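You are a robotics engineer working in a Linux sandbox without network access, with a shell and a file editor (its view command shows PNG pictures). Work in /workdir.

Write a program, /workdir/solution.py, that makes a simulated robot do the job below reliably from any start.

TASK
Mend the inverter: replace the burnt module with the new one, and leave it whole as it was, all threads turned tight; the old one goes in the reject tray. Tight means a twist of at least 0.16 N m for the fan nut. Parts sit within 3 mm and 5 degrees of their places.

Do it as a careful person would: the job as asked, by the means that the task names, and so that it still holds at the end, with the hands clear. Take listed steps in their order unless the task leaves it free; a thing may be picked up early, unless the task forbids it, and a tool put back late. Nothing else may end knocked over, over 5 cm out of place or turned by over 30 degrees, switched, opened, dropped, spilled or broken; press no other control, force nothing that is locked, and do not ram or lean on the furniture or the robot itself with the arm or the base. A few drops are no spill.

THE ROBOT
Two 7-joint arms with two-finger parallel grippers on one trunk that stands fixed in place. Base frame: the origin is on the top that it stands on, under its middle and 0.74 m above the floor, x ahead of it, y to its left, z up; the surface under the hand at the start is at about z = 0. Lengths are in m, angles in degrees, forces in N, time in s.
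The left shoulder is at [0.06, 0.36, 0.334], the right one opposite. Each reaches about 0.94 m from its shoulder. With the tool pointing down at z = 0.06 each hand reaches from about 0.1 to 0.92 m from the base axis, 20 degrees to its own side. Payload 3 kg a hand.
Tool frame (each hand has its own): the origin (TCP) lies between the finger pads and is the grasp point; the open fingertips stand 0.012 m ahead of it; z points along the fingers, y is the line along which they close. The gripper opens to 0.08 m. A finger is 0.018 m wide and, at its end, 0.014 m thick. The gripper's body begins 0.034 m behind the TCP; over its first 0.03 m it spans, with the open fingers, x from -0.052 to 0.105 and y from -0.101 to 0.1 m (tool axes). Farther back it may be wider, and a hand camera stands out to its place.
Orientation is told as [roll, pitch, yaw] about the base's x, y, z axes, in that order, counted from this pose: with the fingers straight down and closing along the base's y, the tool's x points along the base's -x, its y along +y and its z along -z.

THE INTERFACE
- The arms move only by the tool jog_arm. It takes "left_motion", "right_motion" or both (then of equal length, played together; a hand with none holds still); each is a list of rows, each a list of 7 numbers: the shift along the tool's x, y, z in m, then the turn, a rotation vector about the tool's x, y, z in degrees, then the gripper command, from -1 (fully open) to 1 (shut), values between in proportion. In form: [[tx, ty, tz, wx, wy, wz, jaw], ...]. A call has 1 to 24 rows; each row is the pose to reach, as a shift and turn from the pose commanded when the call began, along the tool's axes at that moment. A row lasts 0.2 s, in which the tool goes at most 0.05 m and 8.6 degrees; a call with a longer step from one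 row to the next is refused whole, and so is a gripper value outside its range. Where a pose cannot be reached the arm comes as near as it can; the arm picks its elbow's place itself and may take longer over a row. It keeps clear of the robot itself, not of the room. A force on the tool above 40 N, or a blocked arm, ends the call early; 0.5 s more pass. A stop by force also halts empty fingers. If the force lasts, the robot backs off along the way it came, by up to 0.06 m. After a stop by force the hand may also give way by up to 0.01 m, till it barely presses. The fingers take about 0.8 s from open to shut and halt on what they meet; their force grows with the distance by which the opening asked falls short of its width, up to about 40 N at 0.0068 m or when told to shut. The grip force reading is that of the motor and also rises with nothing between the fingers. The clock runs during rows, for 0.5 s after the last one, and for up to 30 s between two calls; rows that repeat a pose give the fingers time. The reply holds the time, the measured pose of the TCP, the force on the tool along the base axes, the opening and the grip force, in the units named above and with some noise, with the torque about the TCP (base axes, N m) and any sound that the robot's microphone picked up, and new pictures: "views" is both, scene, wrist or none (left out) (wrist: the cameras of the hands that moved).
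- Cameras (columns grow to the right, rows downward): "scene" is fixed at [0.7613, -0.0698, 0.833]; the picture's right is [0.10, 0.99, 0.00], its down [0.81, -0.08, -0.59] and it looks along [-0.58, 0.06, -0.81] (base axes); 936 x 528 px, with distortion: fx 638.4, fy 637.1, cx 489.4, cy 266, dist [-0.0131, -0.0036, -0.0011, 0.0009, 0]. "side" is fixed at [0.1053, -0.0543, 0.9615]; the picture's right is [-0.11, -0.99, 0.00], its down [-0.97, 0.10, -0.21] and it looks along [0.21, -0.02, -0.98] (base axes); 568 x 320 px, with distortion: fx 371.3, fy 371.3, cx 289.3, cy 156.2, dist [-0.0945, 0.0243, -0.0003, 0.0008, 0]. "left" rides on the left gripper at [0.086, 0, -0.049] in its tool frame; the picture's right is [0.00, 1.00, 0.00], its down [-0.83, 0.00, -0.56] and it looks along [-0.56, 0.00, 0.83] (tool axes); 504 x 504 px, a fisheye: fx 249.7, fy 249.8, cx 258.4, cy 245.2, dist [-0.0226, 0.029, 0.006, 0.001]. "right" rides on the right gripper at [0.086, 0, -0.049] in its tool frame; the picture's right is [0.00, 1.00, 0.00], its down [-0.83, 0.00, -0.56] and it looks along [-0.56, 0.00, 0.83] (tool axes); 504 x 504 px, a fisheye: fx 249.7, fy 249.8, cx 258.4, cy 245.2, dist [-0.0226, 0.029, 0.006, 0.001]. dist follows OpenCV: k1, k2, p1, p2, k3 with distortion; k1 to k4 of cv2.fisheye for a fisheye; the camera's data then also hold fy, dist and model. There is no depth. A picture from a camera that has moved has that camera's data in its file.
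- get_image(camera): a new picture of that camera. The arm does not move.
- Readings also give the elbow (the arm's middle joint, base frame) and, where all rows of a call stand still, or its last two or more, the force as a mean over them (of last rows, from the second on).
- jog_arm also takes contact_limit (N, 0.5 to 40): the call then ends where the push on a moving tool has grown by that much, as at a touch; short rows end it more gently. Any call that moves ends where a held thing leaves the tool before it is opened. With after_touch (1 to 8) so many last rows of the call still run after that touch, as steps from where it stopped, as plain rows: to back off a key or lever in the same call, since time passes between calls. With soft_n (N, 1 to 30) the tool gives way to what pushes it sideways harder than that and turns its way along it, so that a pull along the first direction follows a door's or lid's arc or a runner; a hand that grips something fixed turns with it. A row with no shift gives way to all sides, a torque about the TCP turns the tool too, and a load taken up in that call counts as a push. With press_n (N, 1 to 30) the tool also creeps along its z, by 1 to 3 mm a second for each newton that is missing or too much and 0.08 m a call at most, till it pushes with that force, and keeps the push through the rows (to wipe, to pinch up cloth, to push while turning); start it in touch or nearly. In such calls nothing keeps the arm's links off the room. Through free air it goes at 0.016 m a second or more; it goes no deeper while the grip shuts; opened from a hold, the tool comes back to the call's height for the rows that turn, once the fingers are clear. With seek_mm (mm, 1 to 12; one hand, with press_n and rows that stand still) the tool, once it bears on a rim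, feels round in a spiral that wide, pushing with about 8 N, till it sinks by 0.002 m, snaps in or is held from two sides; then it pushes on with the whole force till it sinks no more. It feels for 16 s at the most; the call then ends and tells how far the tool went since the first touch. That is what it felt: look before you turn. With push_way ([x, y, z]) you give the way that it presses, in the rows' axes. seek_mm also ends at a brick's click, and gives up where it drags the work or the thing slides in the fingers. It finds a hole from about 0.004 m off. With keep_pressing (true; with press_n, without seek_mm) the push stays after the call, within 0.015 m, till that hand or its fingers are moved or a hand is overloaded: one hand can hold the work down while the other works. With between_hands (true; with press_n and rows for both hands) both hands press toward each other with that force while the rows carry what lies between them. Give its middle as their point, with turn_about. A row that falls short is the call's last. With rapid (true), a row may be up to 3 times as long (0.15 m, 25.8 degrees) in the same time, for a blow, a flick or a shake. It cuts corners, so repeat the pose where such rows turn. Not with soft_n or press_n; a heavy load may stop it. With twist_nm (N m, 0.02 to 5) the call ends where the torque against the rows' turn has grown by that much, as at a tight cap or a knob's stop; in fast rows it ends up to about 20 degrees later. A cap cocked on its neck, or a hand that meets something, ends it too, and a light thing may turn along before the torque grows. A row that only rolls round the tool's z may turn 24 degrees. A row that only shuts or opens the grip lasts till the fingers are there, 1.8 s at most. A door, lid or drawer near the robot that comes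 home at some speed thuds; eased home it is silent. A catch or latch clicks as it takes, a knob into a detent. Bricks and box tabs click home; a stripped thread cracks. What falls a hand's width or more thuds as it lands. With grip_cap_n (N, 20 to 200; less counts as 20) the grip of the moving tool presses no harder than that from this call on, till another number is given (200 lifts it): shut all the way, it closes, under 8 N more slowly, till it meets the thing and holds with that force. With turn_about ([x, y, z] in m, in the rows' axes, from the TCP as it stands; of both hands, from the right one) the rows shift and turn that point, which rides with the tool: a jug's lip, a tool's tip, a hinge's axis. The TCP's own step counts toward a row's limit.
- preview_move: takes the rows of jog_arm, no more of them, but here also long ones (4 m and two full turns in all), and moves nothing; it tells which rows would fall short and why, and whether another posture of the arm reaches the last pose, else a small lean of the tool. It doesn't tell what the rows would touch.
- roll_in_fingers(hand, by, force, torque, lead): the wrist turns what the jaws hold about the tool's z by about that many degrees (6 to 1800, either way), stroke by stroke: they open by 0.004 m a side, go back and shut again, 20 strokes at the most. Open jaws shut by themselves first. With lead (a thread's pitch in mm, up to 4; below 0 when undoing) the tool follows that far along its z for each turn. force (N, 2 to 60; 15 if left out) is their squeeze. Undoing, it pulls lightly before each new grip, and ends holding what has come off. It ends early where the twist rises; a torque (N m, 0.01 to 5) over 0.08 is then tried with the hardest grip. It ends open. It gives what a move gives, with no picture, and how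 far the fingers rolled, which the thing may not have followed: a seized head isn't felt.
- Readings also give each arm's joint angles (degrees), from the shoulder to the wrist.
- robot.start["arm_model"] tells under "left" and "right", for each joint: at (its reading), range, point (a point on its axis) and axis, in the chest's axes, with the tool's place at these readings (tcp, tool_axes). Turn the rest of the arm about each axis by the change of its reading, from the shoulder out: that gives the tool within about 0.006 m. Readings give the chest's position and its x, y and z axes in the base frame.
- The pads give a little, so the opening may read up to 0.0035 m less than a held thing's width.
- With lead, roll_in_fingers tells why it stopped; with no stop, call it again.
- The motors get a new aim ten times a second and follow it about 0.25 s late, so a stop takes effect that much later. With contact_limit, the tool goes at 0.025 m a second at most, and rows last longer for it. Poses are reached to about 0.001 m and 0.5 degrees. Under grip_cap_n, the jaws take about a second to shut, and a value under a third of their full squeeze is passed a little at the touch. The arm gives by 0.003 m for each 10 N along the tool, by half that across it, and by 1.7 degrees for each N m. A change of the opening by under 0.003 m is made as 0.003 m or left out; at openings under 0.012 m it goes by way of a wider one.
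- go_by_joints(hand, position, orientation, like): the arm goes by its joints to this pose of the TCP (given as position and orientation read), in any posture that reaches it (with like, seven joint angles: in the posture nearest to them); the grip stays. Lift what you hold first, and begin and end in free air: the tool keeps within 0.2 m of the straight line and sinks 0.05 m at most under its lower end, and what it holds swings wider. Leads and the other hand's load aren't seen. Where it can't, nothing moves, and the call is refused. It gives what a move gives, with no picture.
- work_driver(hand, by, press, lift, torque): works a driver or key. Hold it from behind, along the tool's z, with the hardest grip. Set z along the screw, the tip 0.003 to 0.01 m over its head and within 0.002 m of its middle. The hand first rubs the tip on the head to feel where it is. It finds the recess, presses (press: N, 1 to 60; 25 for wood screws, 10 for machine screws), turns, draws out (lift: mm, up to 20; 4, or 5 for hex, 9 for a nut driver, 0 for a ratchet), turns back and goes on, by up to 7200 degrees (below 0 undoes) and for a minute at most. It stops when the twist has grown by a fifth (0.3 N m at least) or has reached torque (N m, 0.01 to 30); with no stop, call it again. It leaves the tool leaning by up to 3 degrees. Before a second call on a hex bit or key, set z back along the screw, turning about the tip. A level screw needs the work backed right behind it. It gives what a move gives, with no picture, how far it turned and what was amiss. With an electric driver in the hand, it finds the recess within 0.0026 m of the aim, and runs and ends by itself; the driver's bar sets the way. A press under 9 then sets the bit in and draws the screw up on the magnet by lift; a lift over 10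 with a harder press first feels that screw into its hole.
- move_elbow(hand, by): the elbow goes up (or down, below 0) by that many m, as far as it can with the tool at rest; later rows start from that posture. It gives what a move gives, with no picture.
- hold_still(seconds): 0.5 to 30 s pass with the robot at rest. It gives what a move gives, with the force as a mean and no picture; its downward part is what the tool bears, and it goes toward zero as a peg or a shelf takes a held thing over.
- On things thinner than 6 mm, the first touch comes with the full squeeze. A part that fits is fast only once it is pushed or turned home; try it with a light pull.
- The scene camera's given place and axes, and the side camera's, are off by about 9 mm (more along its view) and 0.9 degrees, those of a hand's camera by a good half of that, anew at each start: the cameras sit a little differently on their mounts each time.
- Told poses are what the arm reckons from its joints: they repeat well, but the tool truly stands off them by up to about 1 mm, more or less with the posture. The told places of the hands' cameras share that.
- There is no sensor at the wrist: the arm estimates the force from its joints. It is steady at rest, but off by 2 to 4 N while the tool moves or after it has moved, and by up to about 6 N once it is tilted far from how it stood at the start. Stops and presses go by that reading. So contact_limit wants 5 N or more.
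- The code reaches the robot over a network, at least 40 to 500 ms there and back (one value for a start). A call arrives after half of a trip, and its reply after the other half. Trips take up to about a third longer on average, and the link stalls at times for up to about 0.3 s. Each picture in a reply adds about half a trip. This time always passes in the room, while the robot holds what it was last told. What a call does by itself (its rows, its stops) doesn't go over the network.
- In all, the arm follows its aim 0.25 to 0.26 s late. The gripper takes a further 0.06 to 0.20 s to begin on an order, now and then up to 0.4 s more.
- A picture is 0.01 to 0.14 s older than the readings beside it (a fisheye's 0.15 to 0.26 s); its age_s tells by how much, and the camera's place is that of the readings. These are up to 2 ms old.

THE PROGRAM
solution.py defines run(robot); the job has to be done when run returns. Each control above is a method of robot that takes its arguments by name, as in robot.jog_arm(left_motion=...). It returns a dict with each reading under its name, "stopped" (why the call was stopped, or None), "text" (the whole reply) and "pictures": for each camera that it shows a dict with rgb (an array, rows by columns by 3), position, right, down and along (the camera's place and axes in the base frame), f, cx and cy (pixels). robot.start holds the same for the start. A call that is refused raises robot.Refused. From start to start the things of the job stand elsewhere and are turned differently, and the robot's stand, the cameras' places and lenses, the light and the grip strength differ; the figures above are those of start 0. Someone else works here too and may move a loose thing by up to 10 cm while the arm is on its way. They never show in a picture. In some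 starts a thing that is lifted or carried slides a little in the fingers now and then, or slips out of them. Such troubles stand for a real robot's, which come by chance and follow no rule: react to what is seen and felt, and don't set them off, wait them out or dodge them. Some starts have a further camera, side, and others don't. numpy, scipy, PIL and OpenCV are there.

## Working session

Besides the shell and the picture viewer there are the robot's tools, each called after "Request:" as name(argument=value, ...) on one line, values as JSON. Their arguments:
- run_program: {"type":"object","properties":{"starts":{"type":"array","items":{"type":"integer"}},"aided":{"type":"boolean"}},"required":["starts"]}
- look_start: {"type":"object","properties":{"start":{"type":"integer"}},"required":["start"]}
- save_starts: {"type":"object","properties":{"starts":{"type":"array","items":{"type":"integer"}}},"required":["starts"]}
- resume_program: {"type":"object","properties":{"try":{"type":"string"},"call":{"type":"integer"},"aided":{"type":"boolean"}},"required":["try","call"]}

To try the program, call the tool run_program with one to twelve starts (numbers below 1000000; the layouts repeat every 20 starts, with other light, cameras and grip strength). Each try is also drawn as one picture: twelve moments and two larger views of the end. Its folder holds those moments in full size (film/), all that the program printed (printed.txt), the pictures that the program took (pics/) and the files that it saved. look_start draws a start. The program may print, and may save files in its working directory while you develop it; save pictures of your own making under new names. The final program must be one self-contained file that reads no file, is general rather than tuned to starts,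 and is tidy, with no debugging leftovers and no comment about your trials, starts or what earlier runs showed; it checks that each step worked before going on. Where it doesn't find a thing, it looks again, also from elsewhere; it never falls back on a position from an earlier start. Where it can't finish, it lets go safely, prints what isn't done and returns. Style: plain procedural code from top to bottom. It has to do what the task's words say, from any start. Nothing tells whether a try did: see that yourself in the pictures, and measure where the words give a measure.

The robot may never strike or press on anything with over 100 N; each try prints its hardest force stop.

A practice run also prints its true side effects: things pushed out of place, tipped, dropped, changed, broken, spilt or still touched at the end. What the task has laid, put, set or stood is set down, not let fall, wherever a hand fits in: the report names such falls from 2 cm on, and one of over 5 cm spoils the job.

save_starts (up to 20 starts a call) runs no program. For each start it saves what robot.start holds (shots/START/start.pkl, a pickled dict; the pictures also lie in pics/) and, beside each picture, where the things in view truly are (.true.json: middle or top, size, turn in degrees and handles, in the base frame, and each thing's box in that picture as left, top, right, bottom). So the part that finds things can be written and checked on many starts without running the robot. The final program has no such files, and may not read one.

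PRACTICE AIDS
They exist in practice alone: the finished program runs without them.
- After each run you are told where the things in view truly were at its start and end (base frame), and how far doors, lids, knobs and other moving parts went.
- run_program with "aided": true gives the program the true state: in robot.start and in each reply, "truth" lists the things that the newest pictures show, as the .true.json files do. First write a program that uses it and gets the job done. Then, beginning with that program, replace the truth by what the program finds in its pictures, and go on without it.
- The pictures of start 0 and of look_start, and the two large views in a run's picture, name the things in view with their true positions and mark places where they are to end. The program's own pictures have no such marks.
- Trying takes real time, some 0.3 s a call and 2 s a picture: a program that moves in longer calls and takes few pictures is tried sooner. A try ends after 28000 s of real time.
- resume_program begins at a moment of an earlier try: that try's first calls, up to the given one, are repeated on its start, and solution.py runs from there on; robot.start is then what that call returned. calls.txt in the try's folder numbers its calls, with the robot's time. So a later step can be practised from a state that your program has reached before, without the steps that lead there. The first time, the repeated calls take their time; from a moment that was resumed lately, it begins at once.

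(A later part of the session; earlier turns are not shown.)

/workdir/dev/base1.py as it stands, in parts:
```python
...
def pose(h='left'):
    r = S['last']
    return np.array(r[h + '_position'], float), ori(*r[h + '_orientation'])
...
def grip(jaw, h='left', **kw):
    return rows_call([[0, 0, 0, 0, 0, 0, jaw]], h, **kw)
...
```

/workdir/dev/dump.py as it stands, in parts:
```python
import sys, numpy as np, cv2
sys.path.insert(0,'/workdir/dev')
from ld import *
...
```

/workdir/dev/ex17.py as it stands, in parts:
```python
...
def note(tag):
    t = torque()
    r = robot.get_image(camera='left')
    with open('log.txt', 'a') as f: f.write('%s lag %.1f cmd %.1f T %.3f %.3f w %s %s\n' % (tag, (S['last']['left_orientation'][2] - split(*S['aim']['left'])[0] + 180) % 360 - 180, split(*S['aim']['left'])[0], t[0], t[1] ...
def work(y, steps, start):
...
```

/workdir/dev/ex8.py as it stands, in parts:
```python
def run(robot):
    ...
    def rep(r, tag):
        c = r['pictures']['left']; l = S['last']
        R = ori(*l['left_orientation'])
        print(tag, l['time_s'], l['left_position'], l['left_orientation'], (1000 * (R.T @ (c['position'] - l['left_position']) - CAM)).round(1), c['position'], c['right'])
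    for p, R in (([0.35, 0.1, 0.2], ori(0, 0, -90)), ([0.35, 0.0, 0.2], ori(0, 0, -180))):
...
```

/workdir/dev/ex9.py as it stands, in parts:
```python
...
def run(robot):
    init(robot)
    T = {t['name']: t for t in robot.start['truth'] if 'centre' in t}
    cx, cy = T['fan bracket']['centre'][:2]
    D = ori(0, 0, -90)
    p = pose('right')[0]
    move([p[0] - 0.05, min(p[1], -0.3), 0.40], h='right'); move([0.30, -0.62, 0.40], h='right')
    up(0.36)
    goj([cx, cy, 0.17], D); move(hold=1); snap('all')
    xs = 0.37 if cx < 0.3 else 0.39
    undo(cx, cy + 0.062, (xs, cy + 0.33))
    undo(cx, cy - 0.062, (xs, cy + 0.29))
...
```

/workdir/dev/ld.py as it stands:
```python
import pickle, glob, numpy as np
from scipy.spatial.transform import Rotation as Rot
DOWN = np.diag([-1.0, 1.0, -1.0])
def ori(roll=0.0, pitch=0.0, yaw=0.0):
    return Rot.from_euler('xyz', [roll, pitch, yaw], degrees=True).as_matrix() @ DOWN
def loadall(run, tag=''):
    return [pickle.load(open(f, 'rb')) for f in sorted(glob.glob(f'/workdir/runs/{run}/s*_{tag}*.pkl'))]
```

```bash
cd /workdir
cat > dev/vis.py <<'E'
import numpy as np, cv2
from scipy.spatial.transform import Rotation as Rot

BRIGHT = np.array([1.0, 1.0, 1.0]) / np.sqrt(3)
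YELLOW = np.array([0.6, 0.35, -0.72])
ANY = np.zeros(3)

def rz(a):
    return Rot.from_euler('z', a, degrees=True).as_matrix()

def shot_of(pic):
    return {'rgb': pic['rgb'], 'img': cv2.GaussianBlur(pic['rgb'].astype(np.float32), (0, 0), 0.7),
            'p': np.array(pic['position'], float), 'R': Rot.from_matrix(np.array([pic['right'], pic['down'], pic['along']], float)).as_matrix(),
            'f': np.array([pic['f'], pic['fy']]), 'c': np.array([pic['cx'], pic['cy']]), 'k': np.array(pic['dist'], float)}

def camera(shot, mount):
    return shot['p'] + shot['R'].T @ mount[:3], Rot.from_rotvec(mount[3:]).as_matrix() @ shot['R']

def project(shot, mount, P):
    p, R = camera(shot, mount)
    q = (P - p) @ R.T
    r = np.maximum(np.hypot(q[..., 0], q[..., 1]), 1e-9)
    th = np.arctan2(r, q[..., 2])
    k, t2 = shot['k'], th * th
    return shot['c'] + shot['f'] * q[..., :2] * (th * (1 + t2 * (k[0] + t2 * (k[1] + t2 * (k[2] + t2 * k[3])))) / r)[..., None]

def rays(shot, mount, uv):
    x = (np.asarray(uv, float) - shot['c']) / shot['f']
    rd = np.maximum(np.hypot(x[..., 0], x[..., 1]), 1e-9)
    th, k = rd.copy(), shot['k']
    for _ in range(10):
        t2 = th * th
        th = rd / (1 + t2 * (k[0] + t2 * (k[1] + t2 * (k[2] + t2 * k[3]))))
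    return np.concatenate([x * (np.sin(th) / rd)[..., None], np.cos(th)[..., None]], -1) @ camera(shot, mount)[1]

def on_level(shot, mount, uv, z):
    p, d = camera(shot, mount)[0], rays(shot, mount, uv)
    return p + d * ((z - p[2]) / np.minimum(d[..., 2], -1e-6))[..., None]

def sample(img, uv):
    uv = uv.astype(np.float32)
    return cv2.remap(img, uv[..., 0], uv[..., 1], cv2.INTER_LINEAR)

def ring(x, y, z, r, want, n=24):
    a = (np.arange(n) + 0.5) * 2 * np.pi / n
    return np.c_[x + r * np.cos(a), y + r * np.sin(a), np.full(n, z), -np.sin(a), np.cos(a), np.zeros(n), np.tile(want, (n, 1))]

def line(a, b, want, gap=0.003):
    a, b = np.array(a, float), np.array(b, float)
    length = np.linalg.norm(b - a)
    s = np.linspace(0.1, 0.9, max(2, int(length / gap)))[:, None]
    return np.c_[a + (b - a) * s, np.tile((b - a) / length, (len(s), 1)), np.tile(want, (len(s), 1))]

def frame(x, y, z, a, b, want, gap=0.003):
    c = [(x - a, y - b, z), (x + a, y - b, z), (x + a, y + b, z), (x - a, y + b, z)]
    return np.vstack([line(c[i], c[(i + 1) % 4], want, gap) for i in range(4)])

def in_view(shot, uv):
    d = uv - shot['c']
    return (np.hypot(d[..., 0], d[..., 1]) < 268) & (uv[..., 1] < 424 - 0.00085 * d[..., 0] ** 2) & (uv.min(-1) > 6) & (uv[..., 0] < 497)

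def edge_points(shot, mount, P, T, want, reach):
    uv = project(shot, mount, P)
    t = project(shot, mount, P + 0.0003 * T) - uv
    t /= np.maximum(np.linalg.norm(t, axis=1, keepdims=True), 1e-9)
    n = np.c_[t[:, 1], -t[:, 0]]
    s = np.arange(-reach - 1, reach + 1.01, 0.5)
    line_uv = uv[:, None] + s[None, :, None] * n[:, None]
    prof = sum(sample(shot['img'], line_uv + k * t[:, None]) for k in (-1.0, 0.0, 1.0)) / 3
    g = prof[:, 2:] - prof[:, :-2]
    force = np.where(want.any(1)[:, None], np.einsum('nsc,nc->ns', g, want), np.linalg.norm(g, axis=2))
    mid = force[:, 1:-1]
    peak = (mid >= force[:, :-2]) & (mid > force[:, 2:]) & (mid > 3.0)
    score = np.where(peak, np.sqrt(np.abs(mid)) * np.exp(-0.7 * (s[2:-2] / reach) ** 2), 0)
    j, i = score.argmax(1), np.arange(len(P))
    a, b, c = force[i, j], force[i, j + 1], force[i, j + 2]
    off = s[2:-2][j] + 0.25 * (a - c) / np.minimum(a - 2 * b + c, -1e-6)
    return uv + n * off[:, None], n, np.where(score[i, j] > 0, b, 0.0)
E
cat > dev/t1.py <<'E'
import sys; sys.path.insert(0,'/workdir/dev')
from vis import *
from ld import *
from scipy.optimize import least_squares
CAM = np.array([0.086, 0, -0.049]); 
def truth(L, name):
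    for l in L:
        for t in l['r'].get('truth', []):
            if t['name']==name and 'centre' in t: return t
def tcp_based(s, l):
    s = dict(s); p=np.array(l['last']['left_position']); R=ori(*l['last']['left_orientation'])
    s['p']=p+R@CAM
    return s
out={}
for st in (1,2,5,10,12,14,16,17):
    L=loadall('009_start%d'%st,'cal'); c=np.array(truth(L,'fan bracket')['centre']); c[2]=0
    for mode in (0,1):
        shots=[shot_of(l['pic']) for l in L]
        if mode: shots=[tcp_based(s,l) for s,l in zip(shots,L)]
        def model(x):
            return np.vstack([ring(0,.062,.092+x[9],.01173,YELLOW),ring(0,-.062,.092+x[9],.01173,YELLOW),ring(0,0,.093+x[9]+x[10],x[11]+.0075,BRIGHT)])
        def world(x):
            M=model(x); R=rz(np.degrees(x[8])); return M[:,:3]@R.T+c+[x[6],x[7],0], M[:,3:6]@R.T, M[:,6:]
        x=np.zeros(12)
        for reach in (14,10,6,4,3,2,2):
            P,T,W=world(x); obs=[]
            for s in shots:
                q,n,f=edge_points(s,x[:6],P,T,W,reach); ok=(f>6)&in_view(s,q); obs.append((q,n,ok))
            def res(x):
                P=world(x)[0]
                return np.concatenate([((project(s,x[:6],P)-q)*n).sum(1)[ok] for s,(q,n,ok) in zip(shots,obs)]+[x[9:]*(3e4 if reach>4 else 100)])
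            r=least_squares(res,x,loss='soft_l1',f_scale=reach/4,x_scale=1e-3); x=r.x
        print(st,mode,'mount',(x[:3]*1e3).round(1),np.degrees(x[3:6]).round(2),'pose',(x[6:8]*1e3).round(2),np.degrees(x[8]).round(2),'dims',(x[9:]*1e3).round(2),'rms %.2f'%np.sqrt(np.mean(r.fun**2)),len(r.fun))
        out[st,mode]=(x,c)
pickle.dump(out,open('/workdir/dev/cal0.pkl','wb'))
E
python3 dev/t1.py
```

```text
1 0 mount [ 2.7 -3.1 -2.4] [0.08 0.22 0.41] pose [-0.87 -0.32] 0.26 dims [-0.54 -0.75  0.59] rms 0.30 718
1 1 mount [ 2.4 -3.5 -1.9] [0.16 0.1  0.5 ] pose [-0.07 -0.19] 0.37 dims [-0.73 -0.74  0.6 ] rms 0.34 718
2 0 mount [ 2.6 -2.6  2.3] [-0.22 -0.05 -0.92] pose [-0.69 -0.36] -0.8 dims [-0.32 -0.64  0.62] rms 0.42 720
2 1 mount [ 1.7 -3.3  2.7] [-0.11 -0.33 -0.34] pose [-0.53  0.31] -0.18 dims [-0.49 -0.71  0.64] rms 0.33 719
5 0 mount [ 1.   1.  -7.6] [ 0.16 -0.28 -0.89] pose [0.37 0.75] -0.29 dims [-0.18 -0.76  0.58] rms 0.32 716
5 1 mount [ 1.7  1.7 -7.8] [-0.1   0.   -1.18] pose [ 0.49 -0.01] -0.65 dims [ 0.07 -0.69  0.57] rms 0.34 717
10 0 mount [-2.8  0.7 -3.8] [ 0.12 -0.61 -0.42] pose [ 0.44 -0.05] 0.4 dims [-0.52 -0.69  0.69] rms 0.39 712
10 1 mount [-3.   0.4 -3.4] [ 0.08 -0.64 -0.35] pose [ 0.83 -0.45] 0.46 dims [-0.9  -0.66  0.69] rms 0.38 712
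12 0 mount [-0.4 -3.1 -4.8] [-0.36 -0.53 -1.03] pose [ 0.28 -0.69] -0.61 dims [-0.15 -0.71  0.65] rms 0.37 720
12 1 mount [-1.1 -3.7 -4.4] [-0.19 -0.76 -0.62] pose [0.33 0.08] -0.14 dims [-0.09 -0.73  0.64] rms 0.37 721
14 0 mount [-0.9  2.7 -1.5] [ 0.51 -0.11  0.04] pose [-0.91 -0.  ] -0.05 dims [-0.48 -0.65  0.72] rms 0.54 718
14 1 mount [-1.3  2.8 -1.5] [ 0.52 -0.21  0.37] pose [-0.12 -0.4 ] 0.3 dims [-0.21 -0.64  0.72] rms 0.54 718
16 0 mount [-3.5  1.6  5.1] [ 1.1  -0.37 -0.24] pose [0.58 0.97] 0.11 dims [-1.37 -0.74  0.62] rms 0.33 719
16 1 mount [-2.8  1.3  5.5] [ 1.2  -0.09 -0.29] pose [0.23 0.3 ] 0.01 dims [-1.42 -0.77  0.63] rms 0.34 719
17 0 mount [ 2.5 -3.8  2.4] [0.56 0.3  0.03] pose [-0.1  0.6] -0.03 dims [-0.41 -0.73  0.65] rms 0.37 718
17 1 mount [ 2.3 -4.1  2.7] [0.62 0.2  0.17] pose [-0.01 -0.08] 0.15 dims [-0.17 -0.77  0.64] rms 0.36 718
```

```bash
cd /workdir; cat > dev/dv.py <<'E'
import sys; sys.path.insert(0,'/workdir/dev')
from vis import *
from ld import *
from scipy.optimize import least_squares
CAM = np.array([0.086, 0, -0.049])
def shot(l):
    s=shot_of(l['pic']); p=np.array(l['last']['left_position']); R=ori(*l['last']['left_orientation'])
    s['p']=p+R@CAM; s['tcp']=(p,R); s['w']=l['last']['left_gripper_width']
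    return s
def truth(L, name):
    for l in L:
        for t in l['r'].get('truth', []):
            if t['name']==name and 'centre' in t: return t
def ortho(s, m, c, z, xr, yr, res, grid=0.01):
    u=np.arange(xr[0],xr[1],res); v=np.arange(yr[0],yr[1],res)
    U,V=np.meshgrid(u,v[::-1])
    P=np.stack([U+c[0],V+c[1],np.full_like(U,z)],-1)
    im=sample(s['rgb'],project(s,m,P)).copy()
    if grid:
        for g in np.arange(np.ceil(xr[0]/grid),xr[1]/grid):
            for h in np.arange(np.ceil(yr[0]/grid),yr[1]/grid):
                cv2.circle(im,(int(round((g*grid-xr[0])/res)),int(round((v[-1]-h*grid)/res))),2 if g%5==0 and h%5==0 else 1,(255,0,0) if (g or h) else (255,0,255),-1)
    return im
def save(ims, cols, out='view/a.png'):
    ims=list(ims)
    while len(ims)%cols: ims.append(ims[0]*0)
    cv2.imwrite('/workdir/'+out,np.vstack([np.hstack(ims[i:i+cols]) for i in range(0,len(ims),cols)])[:,:,::-1])
E
cat > dev/t2.py <<'E'
from dv import *
cal=pickle.load(open('/workdir/dev/cal0.pkl','rb'))
ims=[]
for st in (1,14):
    x,c=cal[st,1]
    L=loadall('011_start%d'%st,'socket')
    ims.append(ortho(shot(L[0]),x[:6],c,0.02,(-0.08,0.12),(-0.12,0.12),0.00025))
save(ims,2)
E
cd dev; python3 t2.py
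```

```text
(no output)
```

View /workdir/view/a.png

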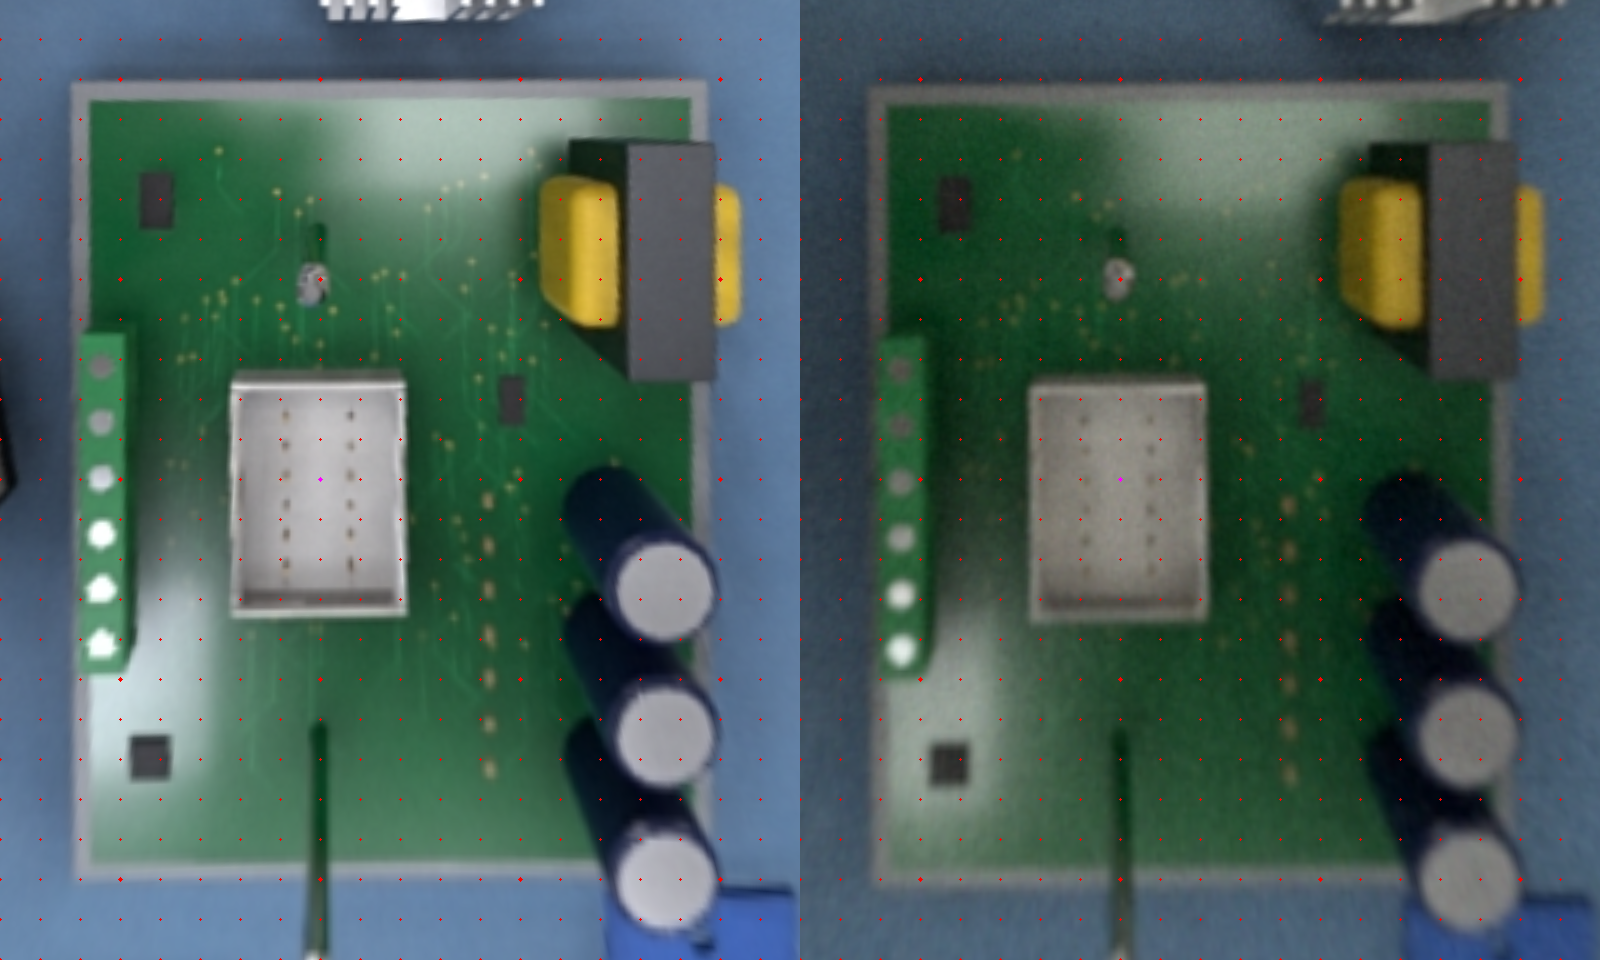

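```bash
cd /workdir; cat >> dev/vis.py <<'E'

def block(x, y, a, b, z0, z1):
    return [x, y, (z0 + z1) / 2, a, b, (z1 - z0) / 2]

def placed(blocks, pose):
    return [(pose[0] + pose[1] @ np.array(b[:3]), pose[1], np.array(b[3:])) for b in blocks]

def hidden(eye, P, boxes):
    out = np.zeros(len(P), bool)
    length = np.linalg.norm(P - eye, axis=1)
    for c, R, half in boxes:
        o, d = (eye - c) @ R, (P - eye) @ R
        d[np.abs(d) < 1e-9] = 1e-9
        t0, t1 = (-half - o) / d, (half - o) / d
        near, far = np.minimum(t0, t1).max(1), np.maximum(t0, t1).min(1)
        out |= (np.minimum(far, 1 - 0.0012 / length) - np.maximum(near, 0)) * length > 0.0002
    return out

def finger_blocks(width):
    w = width / 2
    return [block(0, s * y, a, b, z0, z1) for s in (-1, 1) for y, a, b, z0, z1 in
            ((w + 0.0075, 0.0105, 0.0085, -0.008, 0.014), (w + 0.014, 0.012, 0.012, -0.02, -0.004), (w + 0.018, 0.014, 0.016, -0.036, -0.016))]
E
cat > dev/t3.py <<'E'
from dv import *
from scipy.sparse import lil_matrix
cal=pickle.load(open('/workdir/dev/cal0.pkl','rb'))
GREEN=np.array([-0.75,0.15,-0.64]); BLUE=np.array([-0.55,-0.3,0.78]); GREY=np.array([0.8,0,-0.6])
D=dict(outz=20,outx=18,outa=80,outb=100, pcbz=21,pcbx=18,pcba=76,pcbb=96,
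 c1x=-40,c1y=70,c1a=4,c1b=6,c2x=-42,c2y=-68,c2a=5,c2b=5,c3x=48,c3y=20,c3a=3,c3b=5,cz=23,
 capx=73,capy=-40,capd=30,capz=50,capr=10, trx=74,try_=58,tra=9,trb=25,trz=50,
 sockz=31,socka=21,sockb=28, nutr=11.73,holer=2.7,hubz=92.3,hubr=8.1,fanz=93,fana=25,plz=78,pla=25,plb=74)
names=list(D); d0=np.array([D[n] for n in names])*1e-3
def parts(d,full):
    g=dict(zip(names,d)); e={}
    e['out']=frame(g['outx'],0,g['outz'],g['outa'],g['outb'],GREY,0.006) if 0 else np.vstack([line(*ab,GREY,.006) for ab in []] or [np.zeros((0,9))])
    def fr(x,y,z,a,b,w,n):
        c=[(x-a,y-b,z),(x+a,y-b,z),(x+a,y+b,z),(x-a,y+b,z)]
        return np.vstack([line(c[i],c[(i+1)%4],w,np.linalg.norm(np.subtract(c[i],c[(i+1)%4]))/(n+.5)) for i in range(4)])
    e['out']=fr(g['outx'],0,g['outz'],g['outa'],g['outb'],GREY,16)
    e['pcb']=fr(g['pcbx'],0,g['pcbz'],g['pcba'],g['pcbb'],GREEN,16)
    for k in '123': e['c'+k]=fr(g['c%sx'%k],g['c%sy'%k],g['cz'],g['c%sa'%k],g['c%sb'%k],np.array([0,-1.,0]),2)
    e['cap']=np.vstack([ring(g['capx'],g['capy']+k*g['capd'],g['capz'],g['capr'],BRIGHT,16) for k in (-1,0,1)])
    e['tr']=fr(g['trx'],g['try_'],g['trz'],g['tra'],g['trb'],ANY,5)
    if full:
        e['nut']=np.vstack([ring(0,y,.092,g['nutr'],YELLOW) for y in (.062,-.062)])
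        e['hole']=np.vstack([ring(0,y,.092,g['holer'],-YELLOW,8) for y in (.062,-.062)])
        e['hub']=ring(0,0,g['hubz'],g['hubr'],BRIGHT)
        e['fan']=fr(0,0,g['fanz'],g['fana'],g['fana'],-BRIGHT,8)
        e['pl']=fr(0,0,g['plz'],g['pla'],g['plb'],BLUE,10)
    else: e['sock']=fr(0,0,g['sockz'],g['socka'],g['sockb'],BRIGHT,8)
    return e
BASE=[block(.073,-.04,.012,.042,.02,.049),block(.074,.058,.009,.025,.02,.049),block(.074,.058,.02,.016,.02,.043),block(-.052,0,.006,.04,.02,.033)]
STACK=[block(0,0,.025,.074,.045,.0775),block(0,0,.025,.025,.07,.0918),block(0,.062,.011,.011,.07,.0915),block(0,-.062,.011,.011,.07,.0915)]
views=[]; sts=[1,2,5,10,12,14,16,17]
for i,st in enumerate(sts):
    for l in loadall('009_start%d'%st,'cal'): views.append((i,i,shot(l),True))
cs=[cal[st,1][1] for st in sts]
for st in (1,2,5,10,12,14):
    for l in loadall('011_start%d'%st,'socket')[:2]: views.append((sts.index(st),len(cs),shot(l),False))
    cs.append(cal[st,1][1])
M=np.array([cal[st,1][0][:6] for st in sts]); X=np.zeros((len(cs),3)); d=d0.copy()
def wp(E,j,X): return E[:,:3]@rz(np.degrees(X[j,2])).T+cs[j]+[X[j,0],X[j,1],0]
for reach in (7,5,4,3,3,2,2):
    Es={f:parts(d,f) for f in (0,1)}; Ec={f:np.vstack(list(Es[f].values())) for f in (0,1)}; lab={f:np.concatenate([[k]*len(v) for k,v in Es[f].items()]) for f in (0,1)}
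    rows=[];rs=[];labs=[];tot={}
    dE={f:[(np.vstack(list(parts(d+np.eye(len(d))[k]*1e-5,f).values()))[:,:3]-Ec[f][:,:3]) for k in range(len(d))] for f in (0,1)}
    for i,j,s,f in views:
        E=Ec[f]; P=wp(E,j,X); R=rz(np.degrees(X[j,2]))
        boxes=placed(BASE+(STACK if f else []),(cs[j]+[X[j,0],X[j,1],0],R))+placed(finger_blocks(s['w']),s['tcp'])
        q,n,fo=edge_points(s,M[i],P,E[:,3:6]@R.T,E[:,6:],reach); vis=in_view(s,q)&~hidden(camera(s,M[i])[0],P,boxes); ok=(fo>5)&vis
        for k in set(lab[f]): tot[k]=tot.get(k,0)+(vis&(lab[f]==k)).sum()
        q,n,P=q[ok],n[ok],P[ok]; r0=((project(s,M[i],P)-q)*n).sum(1)
        J=np.zeros((len(P),len(d)+M.size+X.size)); df=lambda uv:(((uv-q)*n).sum(1)-r0)/1e-5
        for k in range(len(d)): J[:,k]=df(project(s,M[i],P+dE[f][k][ok]@R.T))
        for k in range(6): J[:,len(d)+6*i+k]=df(project(s,M[i]+np.eye(6)[k]*1e-5,P))
        for k in range(3): X2=X.copy(); X2[j,k]+=1e-5; J[:,len(d)+M.size+3*j+k]=df(project(s,M[i],wp(E,j,X2)[ok]))
        rows.append(J); rs.append(r0); labs.append(lab[f][ok])
    J=np.vstack(rows); r=np.concatenate(rs); labs=np.concatenate(labs); dx=np.zeros(J.shape[1])
    for it in range(5):
        w=1/(1+((r+J@dx)/(reach/4))**2); dx=-np.linalg.solve(J.T@(J*w[:,None])+np.eye(len(dx))*100,J.T@(w*r))
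    d=d+dx[:len(d)]; M=M+dx[len(d):len(d)+M.size].reshape(M.shape); X=X+dx[len(d)+M.size:].reshape(X.shape); r=r+J@dx
print({n:round(v*1e3,2) for n,v in zip(names,d.tolist())})
print({str(k):(int((labs==k).sum()),int(tot[k]),round(float(np.median(np.abs(r[labs==k]))*1.48),2),round(float(np.mean(np.abs(r[labs==k])>1)),2)) for k in sorted(set(labs))})
print(np.c_[M[:,:3]*1e3,np.degrees(M[:,3:])].round(2)); print(np.c_[X[:,:2]*1e3,np.degrees(X[:,2])].round(2).tolist())
pickle.dump({st:(M[i],cs[i]) for i,st in enumerate(sts)},open('/workdir/dev/cal1.pkl','wb'))
ims=[]
for i,j,s,f in (views[0],views[2],views[7],views[-1]):
    E=Ec[f]; P=wp(E,j,X); R=rz(np.degrees(X[j,2])); boxes=placed(BASE+(STACK if f else []),(cs[j]+[X[j,0],X[j,1],0],R))+placed(finger_blocks(s['w']),s['tcp'])
    uv=project(s,M[i],P); vis=in_view(s,uv)&~hidden(camera(s,M[i])[0],P,boxes); im=cv2.resize(s['rgb'],None,fx=2.5,fy=2.5,interpolation=cv2.INTER_CUBIC)
    for p in uv[vis]: cv2.circle(im,tuple(np.round((p+.5)*2.5-.5).astype(int).tolist()),1,(255,0,0),-1)
    ims.append(im[150:950,230:1130])
save(ims,2)
E
cd dev; time python3 t3.py
```

```text
{'outz': 21.41, 'outx': 17.99, 'outa': 79.85, 'outb': 99.74, 'pcbz': 21.95, 'pcbx': 18.07, 'pcba': 74.92, 'pcbb': 94.85, 'c1x': -39.97, 'c1y': 69.93, 'c1a': 4.19, 'c1b': 7.08, 'c2x': -41.99, 'c2y': -67.99, 'c2a': 5.16, 'c2b': 5.36, 'c3x': 47.99, 'c3y': 20.13, 'c3a': 3.25, 'c3b': 6.24, 'cz': 22.61, 'capx': 72.0, 'capy': -38.09, 'capd': 29.97, 'capz': 51.73, 'capr': 9.85, 'trx': 71.19, 'try_': 61.19, 'tra': 8.83, 'trb': 23.97, 'trz': 57.31, 'sockz': 31.19, 'socka': 20.68, 'sockb': 27.78, 'nutr': 11.83, 'holer': 2.48, 'hubz': 92.15, 'hubr': 8.14, 'fanz': 92.48, 'fana': 25.07, 'plz': 76.79, 'pla': 25.53, 'plb': 74.3}
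{'c1': (521, 555, 0.36, 0.02), 'c2': (444, 473, 0.36, 0.02), 'c3': (423, 531, 0.41, 0.02), 'cap': (4273, 4274, 0.33, 0.01), 'fan': (1360, 2237, 0.44, 0.11), 'hole': (1280, 1280, 0.39, 0.03), 'hub': (1920, 1920, 0.29, 0.01), 'nut': (3799, 3817, 0.36, 0.04), 'out': (3513, 3820, 0.32, 0.01), 'pcb': (2424, 2933, 0.28, 0.02), 'pl': (1491, 1728, 0.51, 0.05), 'sock': (378, 383, 0.39, 0.03), 'tr': (1829, 1829, 0.47, 0.08)}
[[ 2.51 -2.78 -2.66  0.01  0.15  0.38]
 [ 1.79 -2.93  2.22 -0.18 -0.31 -0.27]
 [ 0.99  1.52 -7.82 -0.1  -0.25 -0.75]
 [-2.95  1.2  -4.21 -0.06 -0.62 -0.17]
 [-1.26 -3.14 -4.81 -0.42 -0.82 -0.63]
 [-1.69  3.07 -1.89  0.43 -0.36  0.47]
 [-3.13  2.61  4.11  0.94 -0.21 -0.07]
 [ 2.06 -3.72  2.39  0.49  0.12 -0.03]]
[[-0.07, -0.2, 0.25], [-0.51, 0.33, -0.11], [0.53, 0.01, -0.16], [0.87, -0.56, 0.64], [0.39, 0.03, -0.15], [-0.15, -0.42, 0.43], [0.25, 0.21, 0.27], [-0.06, -0.08, -0.02], [-0.28, 0.15, 0.04], [-0.41, 0.24, -0.03], [0.05, 0.16, -0.27], [-0.99, -0.01, 0.77], [-0.25, -0.31, -0.22], [-0.41, -0.65, 0.54]]
real	0m7.477s
user	0m8.322s
sys	0m0.736s
```

View /workdir/view/a.png

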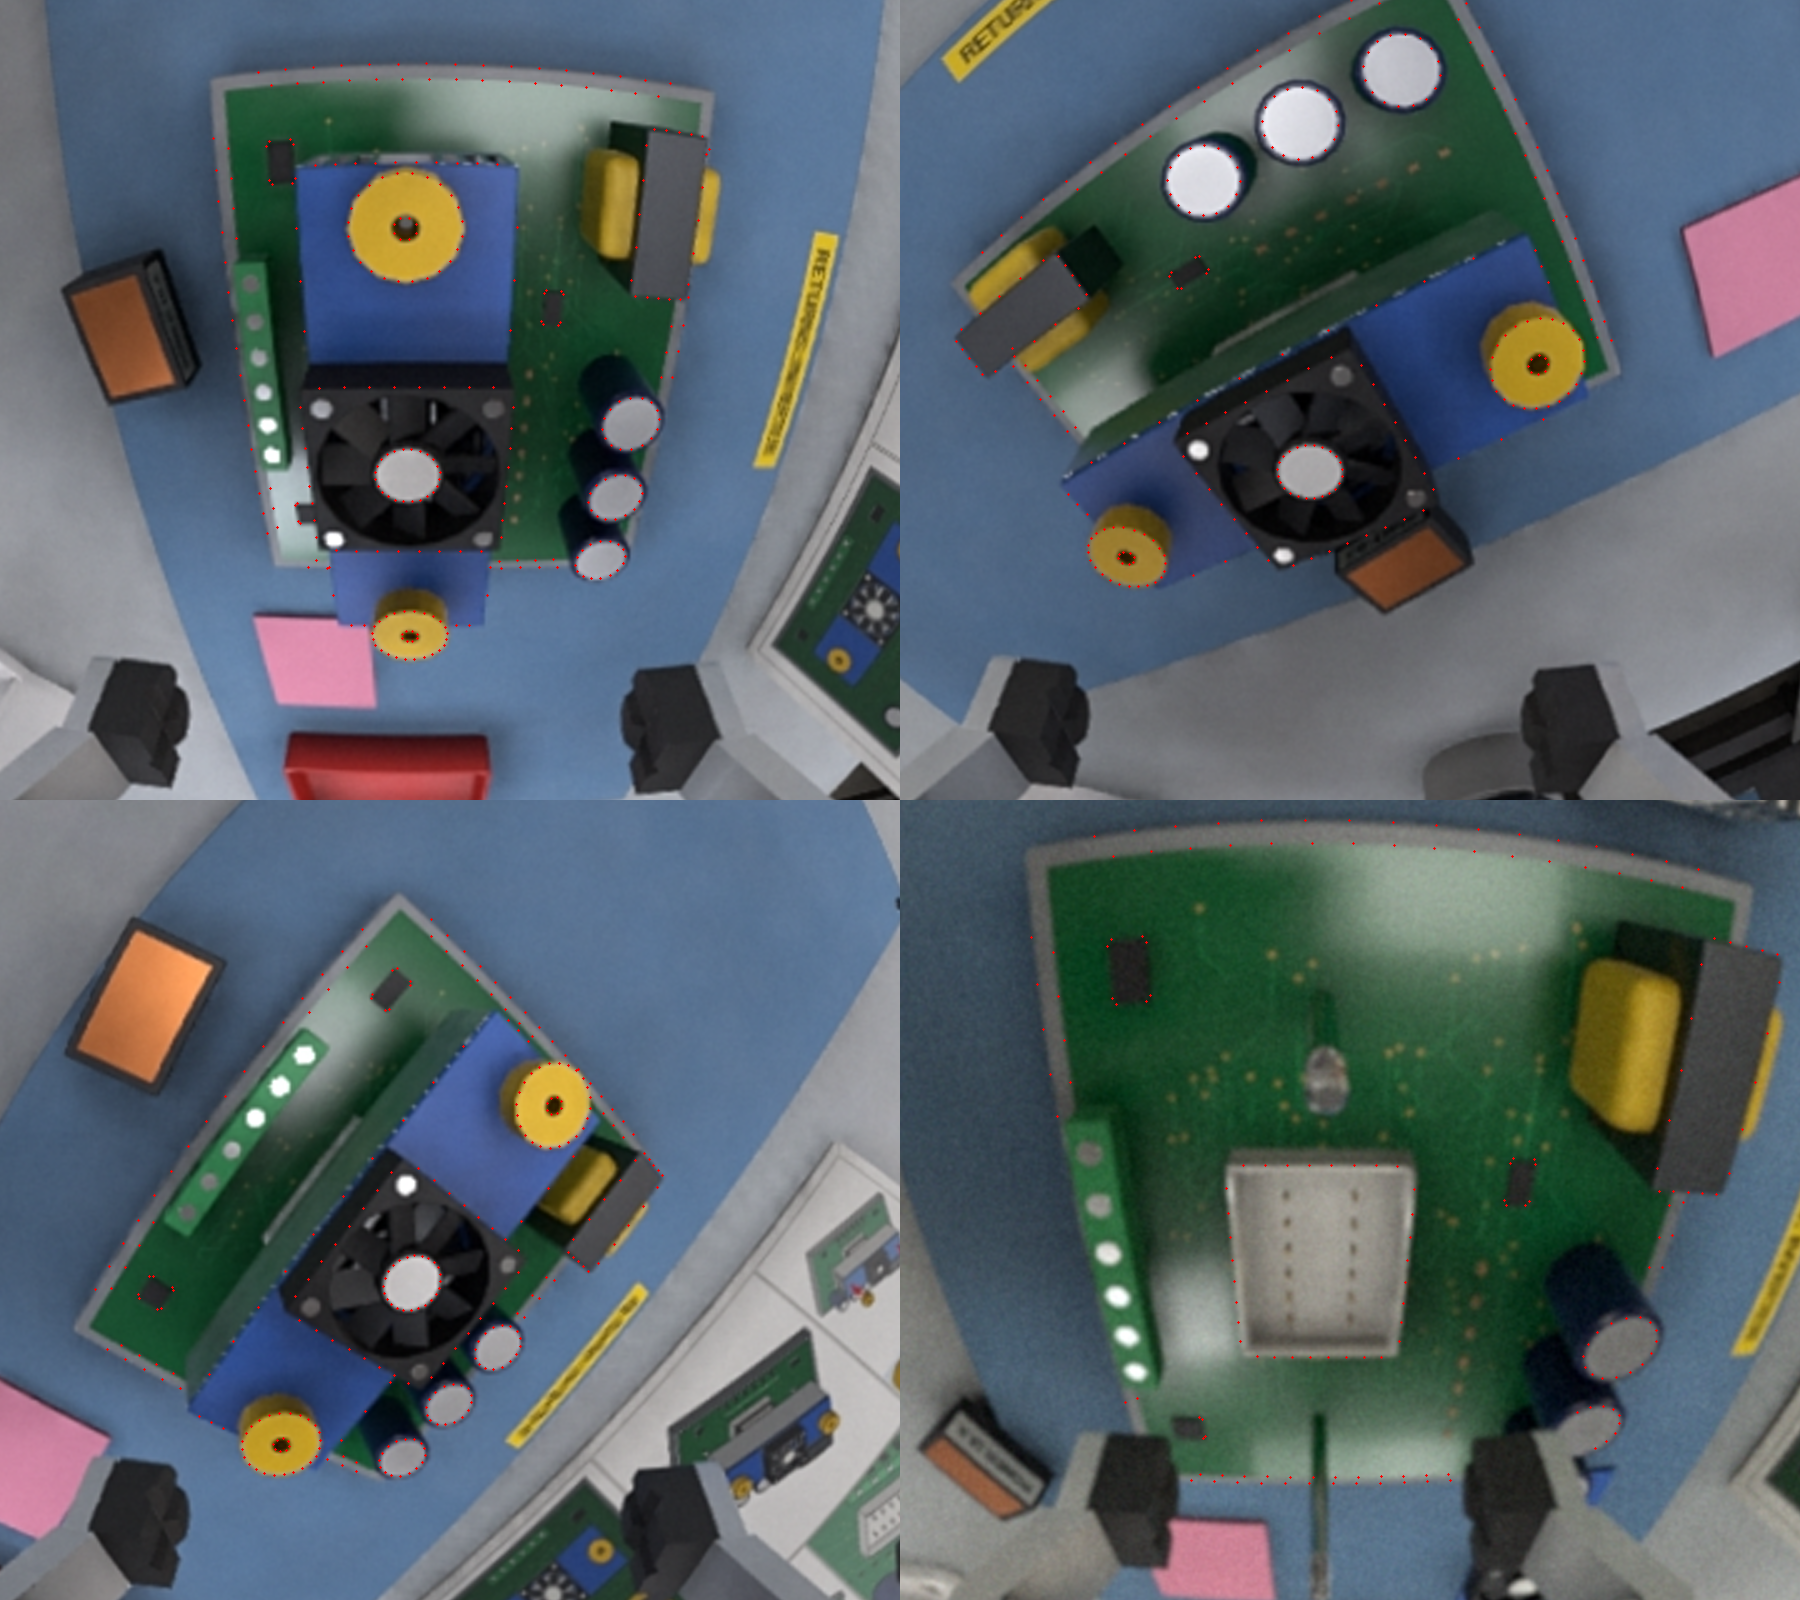

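```bash
cd /workdir
cat > dev/t4.py <<'E'
from dv import *
cal=pickle.load(open('/workdir/dev/cal1.pkl','rb'))
def crop(l,box,k):
    return cv2.resize(l['pic']['rgb'][box[1]:box[3],box[0]:box[2]],None,fx=k,fy=k,interpolation=cv2.INTER_CUBIC)
ims=[]
ims.append(crop(loadall('011_start5','sinkheld')[0],(120,120,400,440),2.2))
ims.append(crop(loadall('011_start14','sinkmat')[0],(120,120,400,440),2.2))
ims.append(crop(loadall('011_start2','sinkon')[1],(120,120,400,440),2.2))
ims.append(crop(loadall('011_start2','burnt')[1],(190,170,330,330),4.4))
ims.append(crop(loadall('011_start10','burntheld')[0],(190,240,330,400),4.4))
ims.append(crop(loadall('012_start1','newheld')[2],(190,240,330,400),4.4))
save(ims,3)
E
cd dev; python3 t4.py
```

```text
(no output)
```

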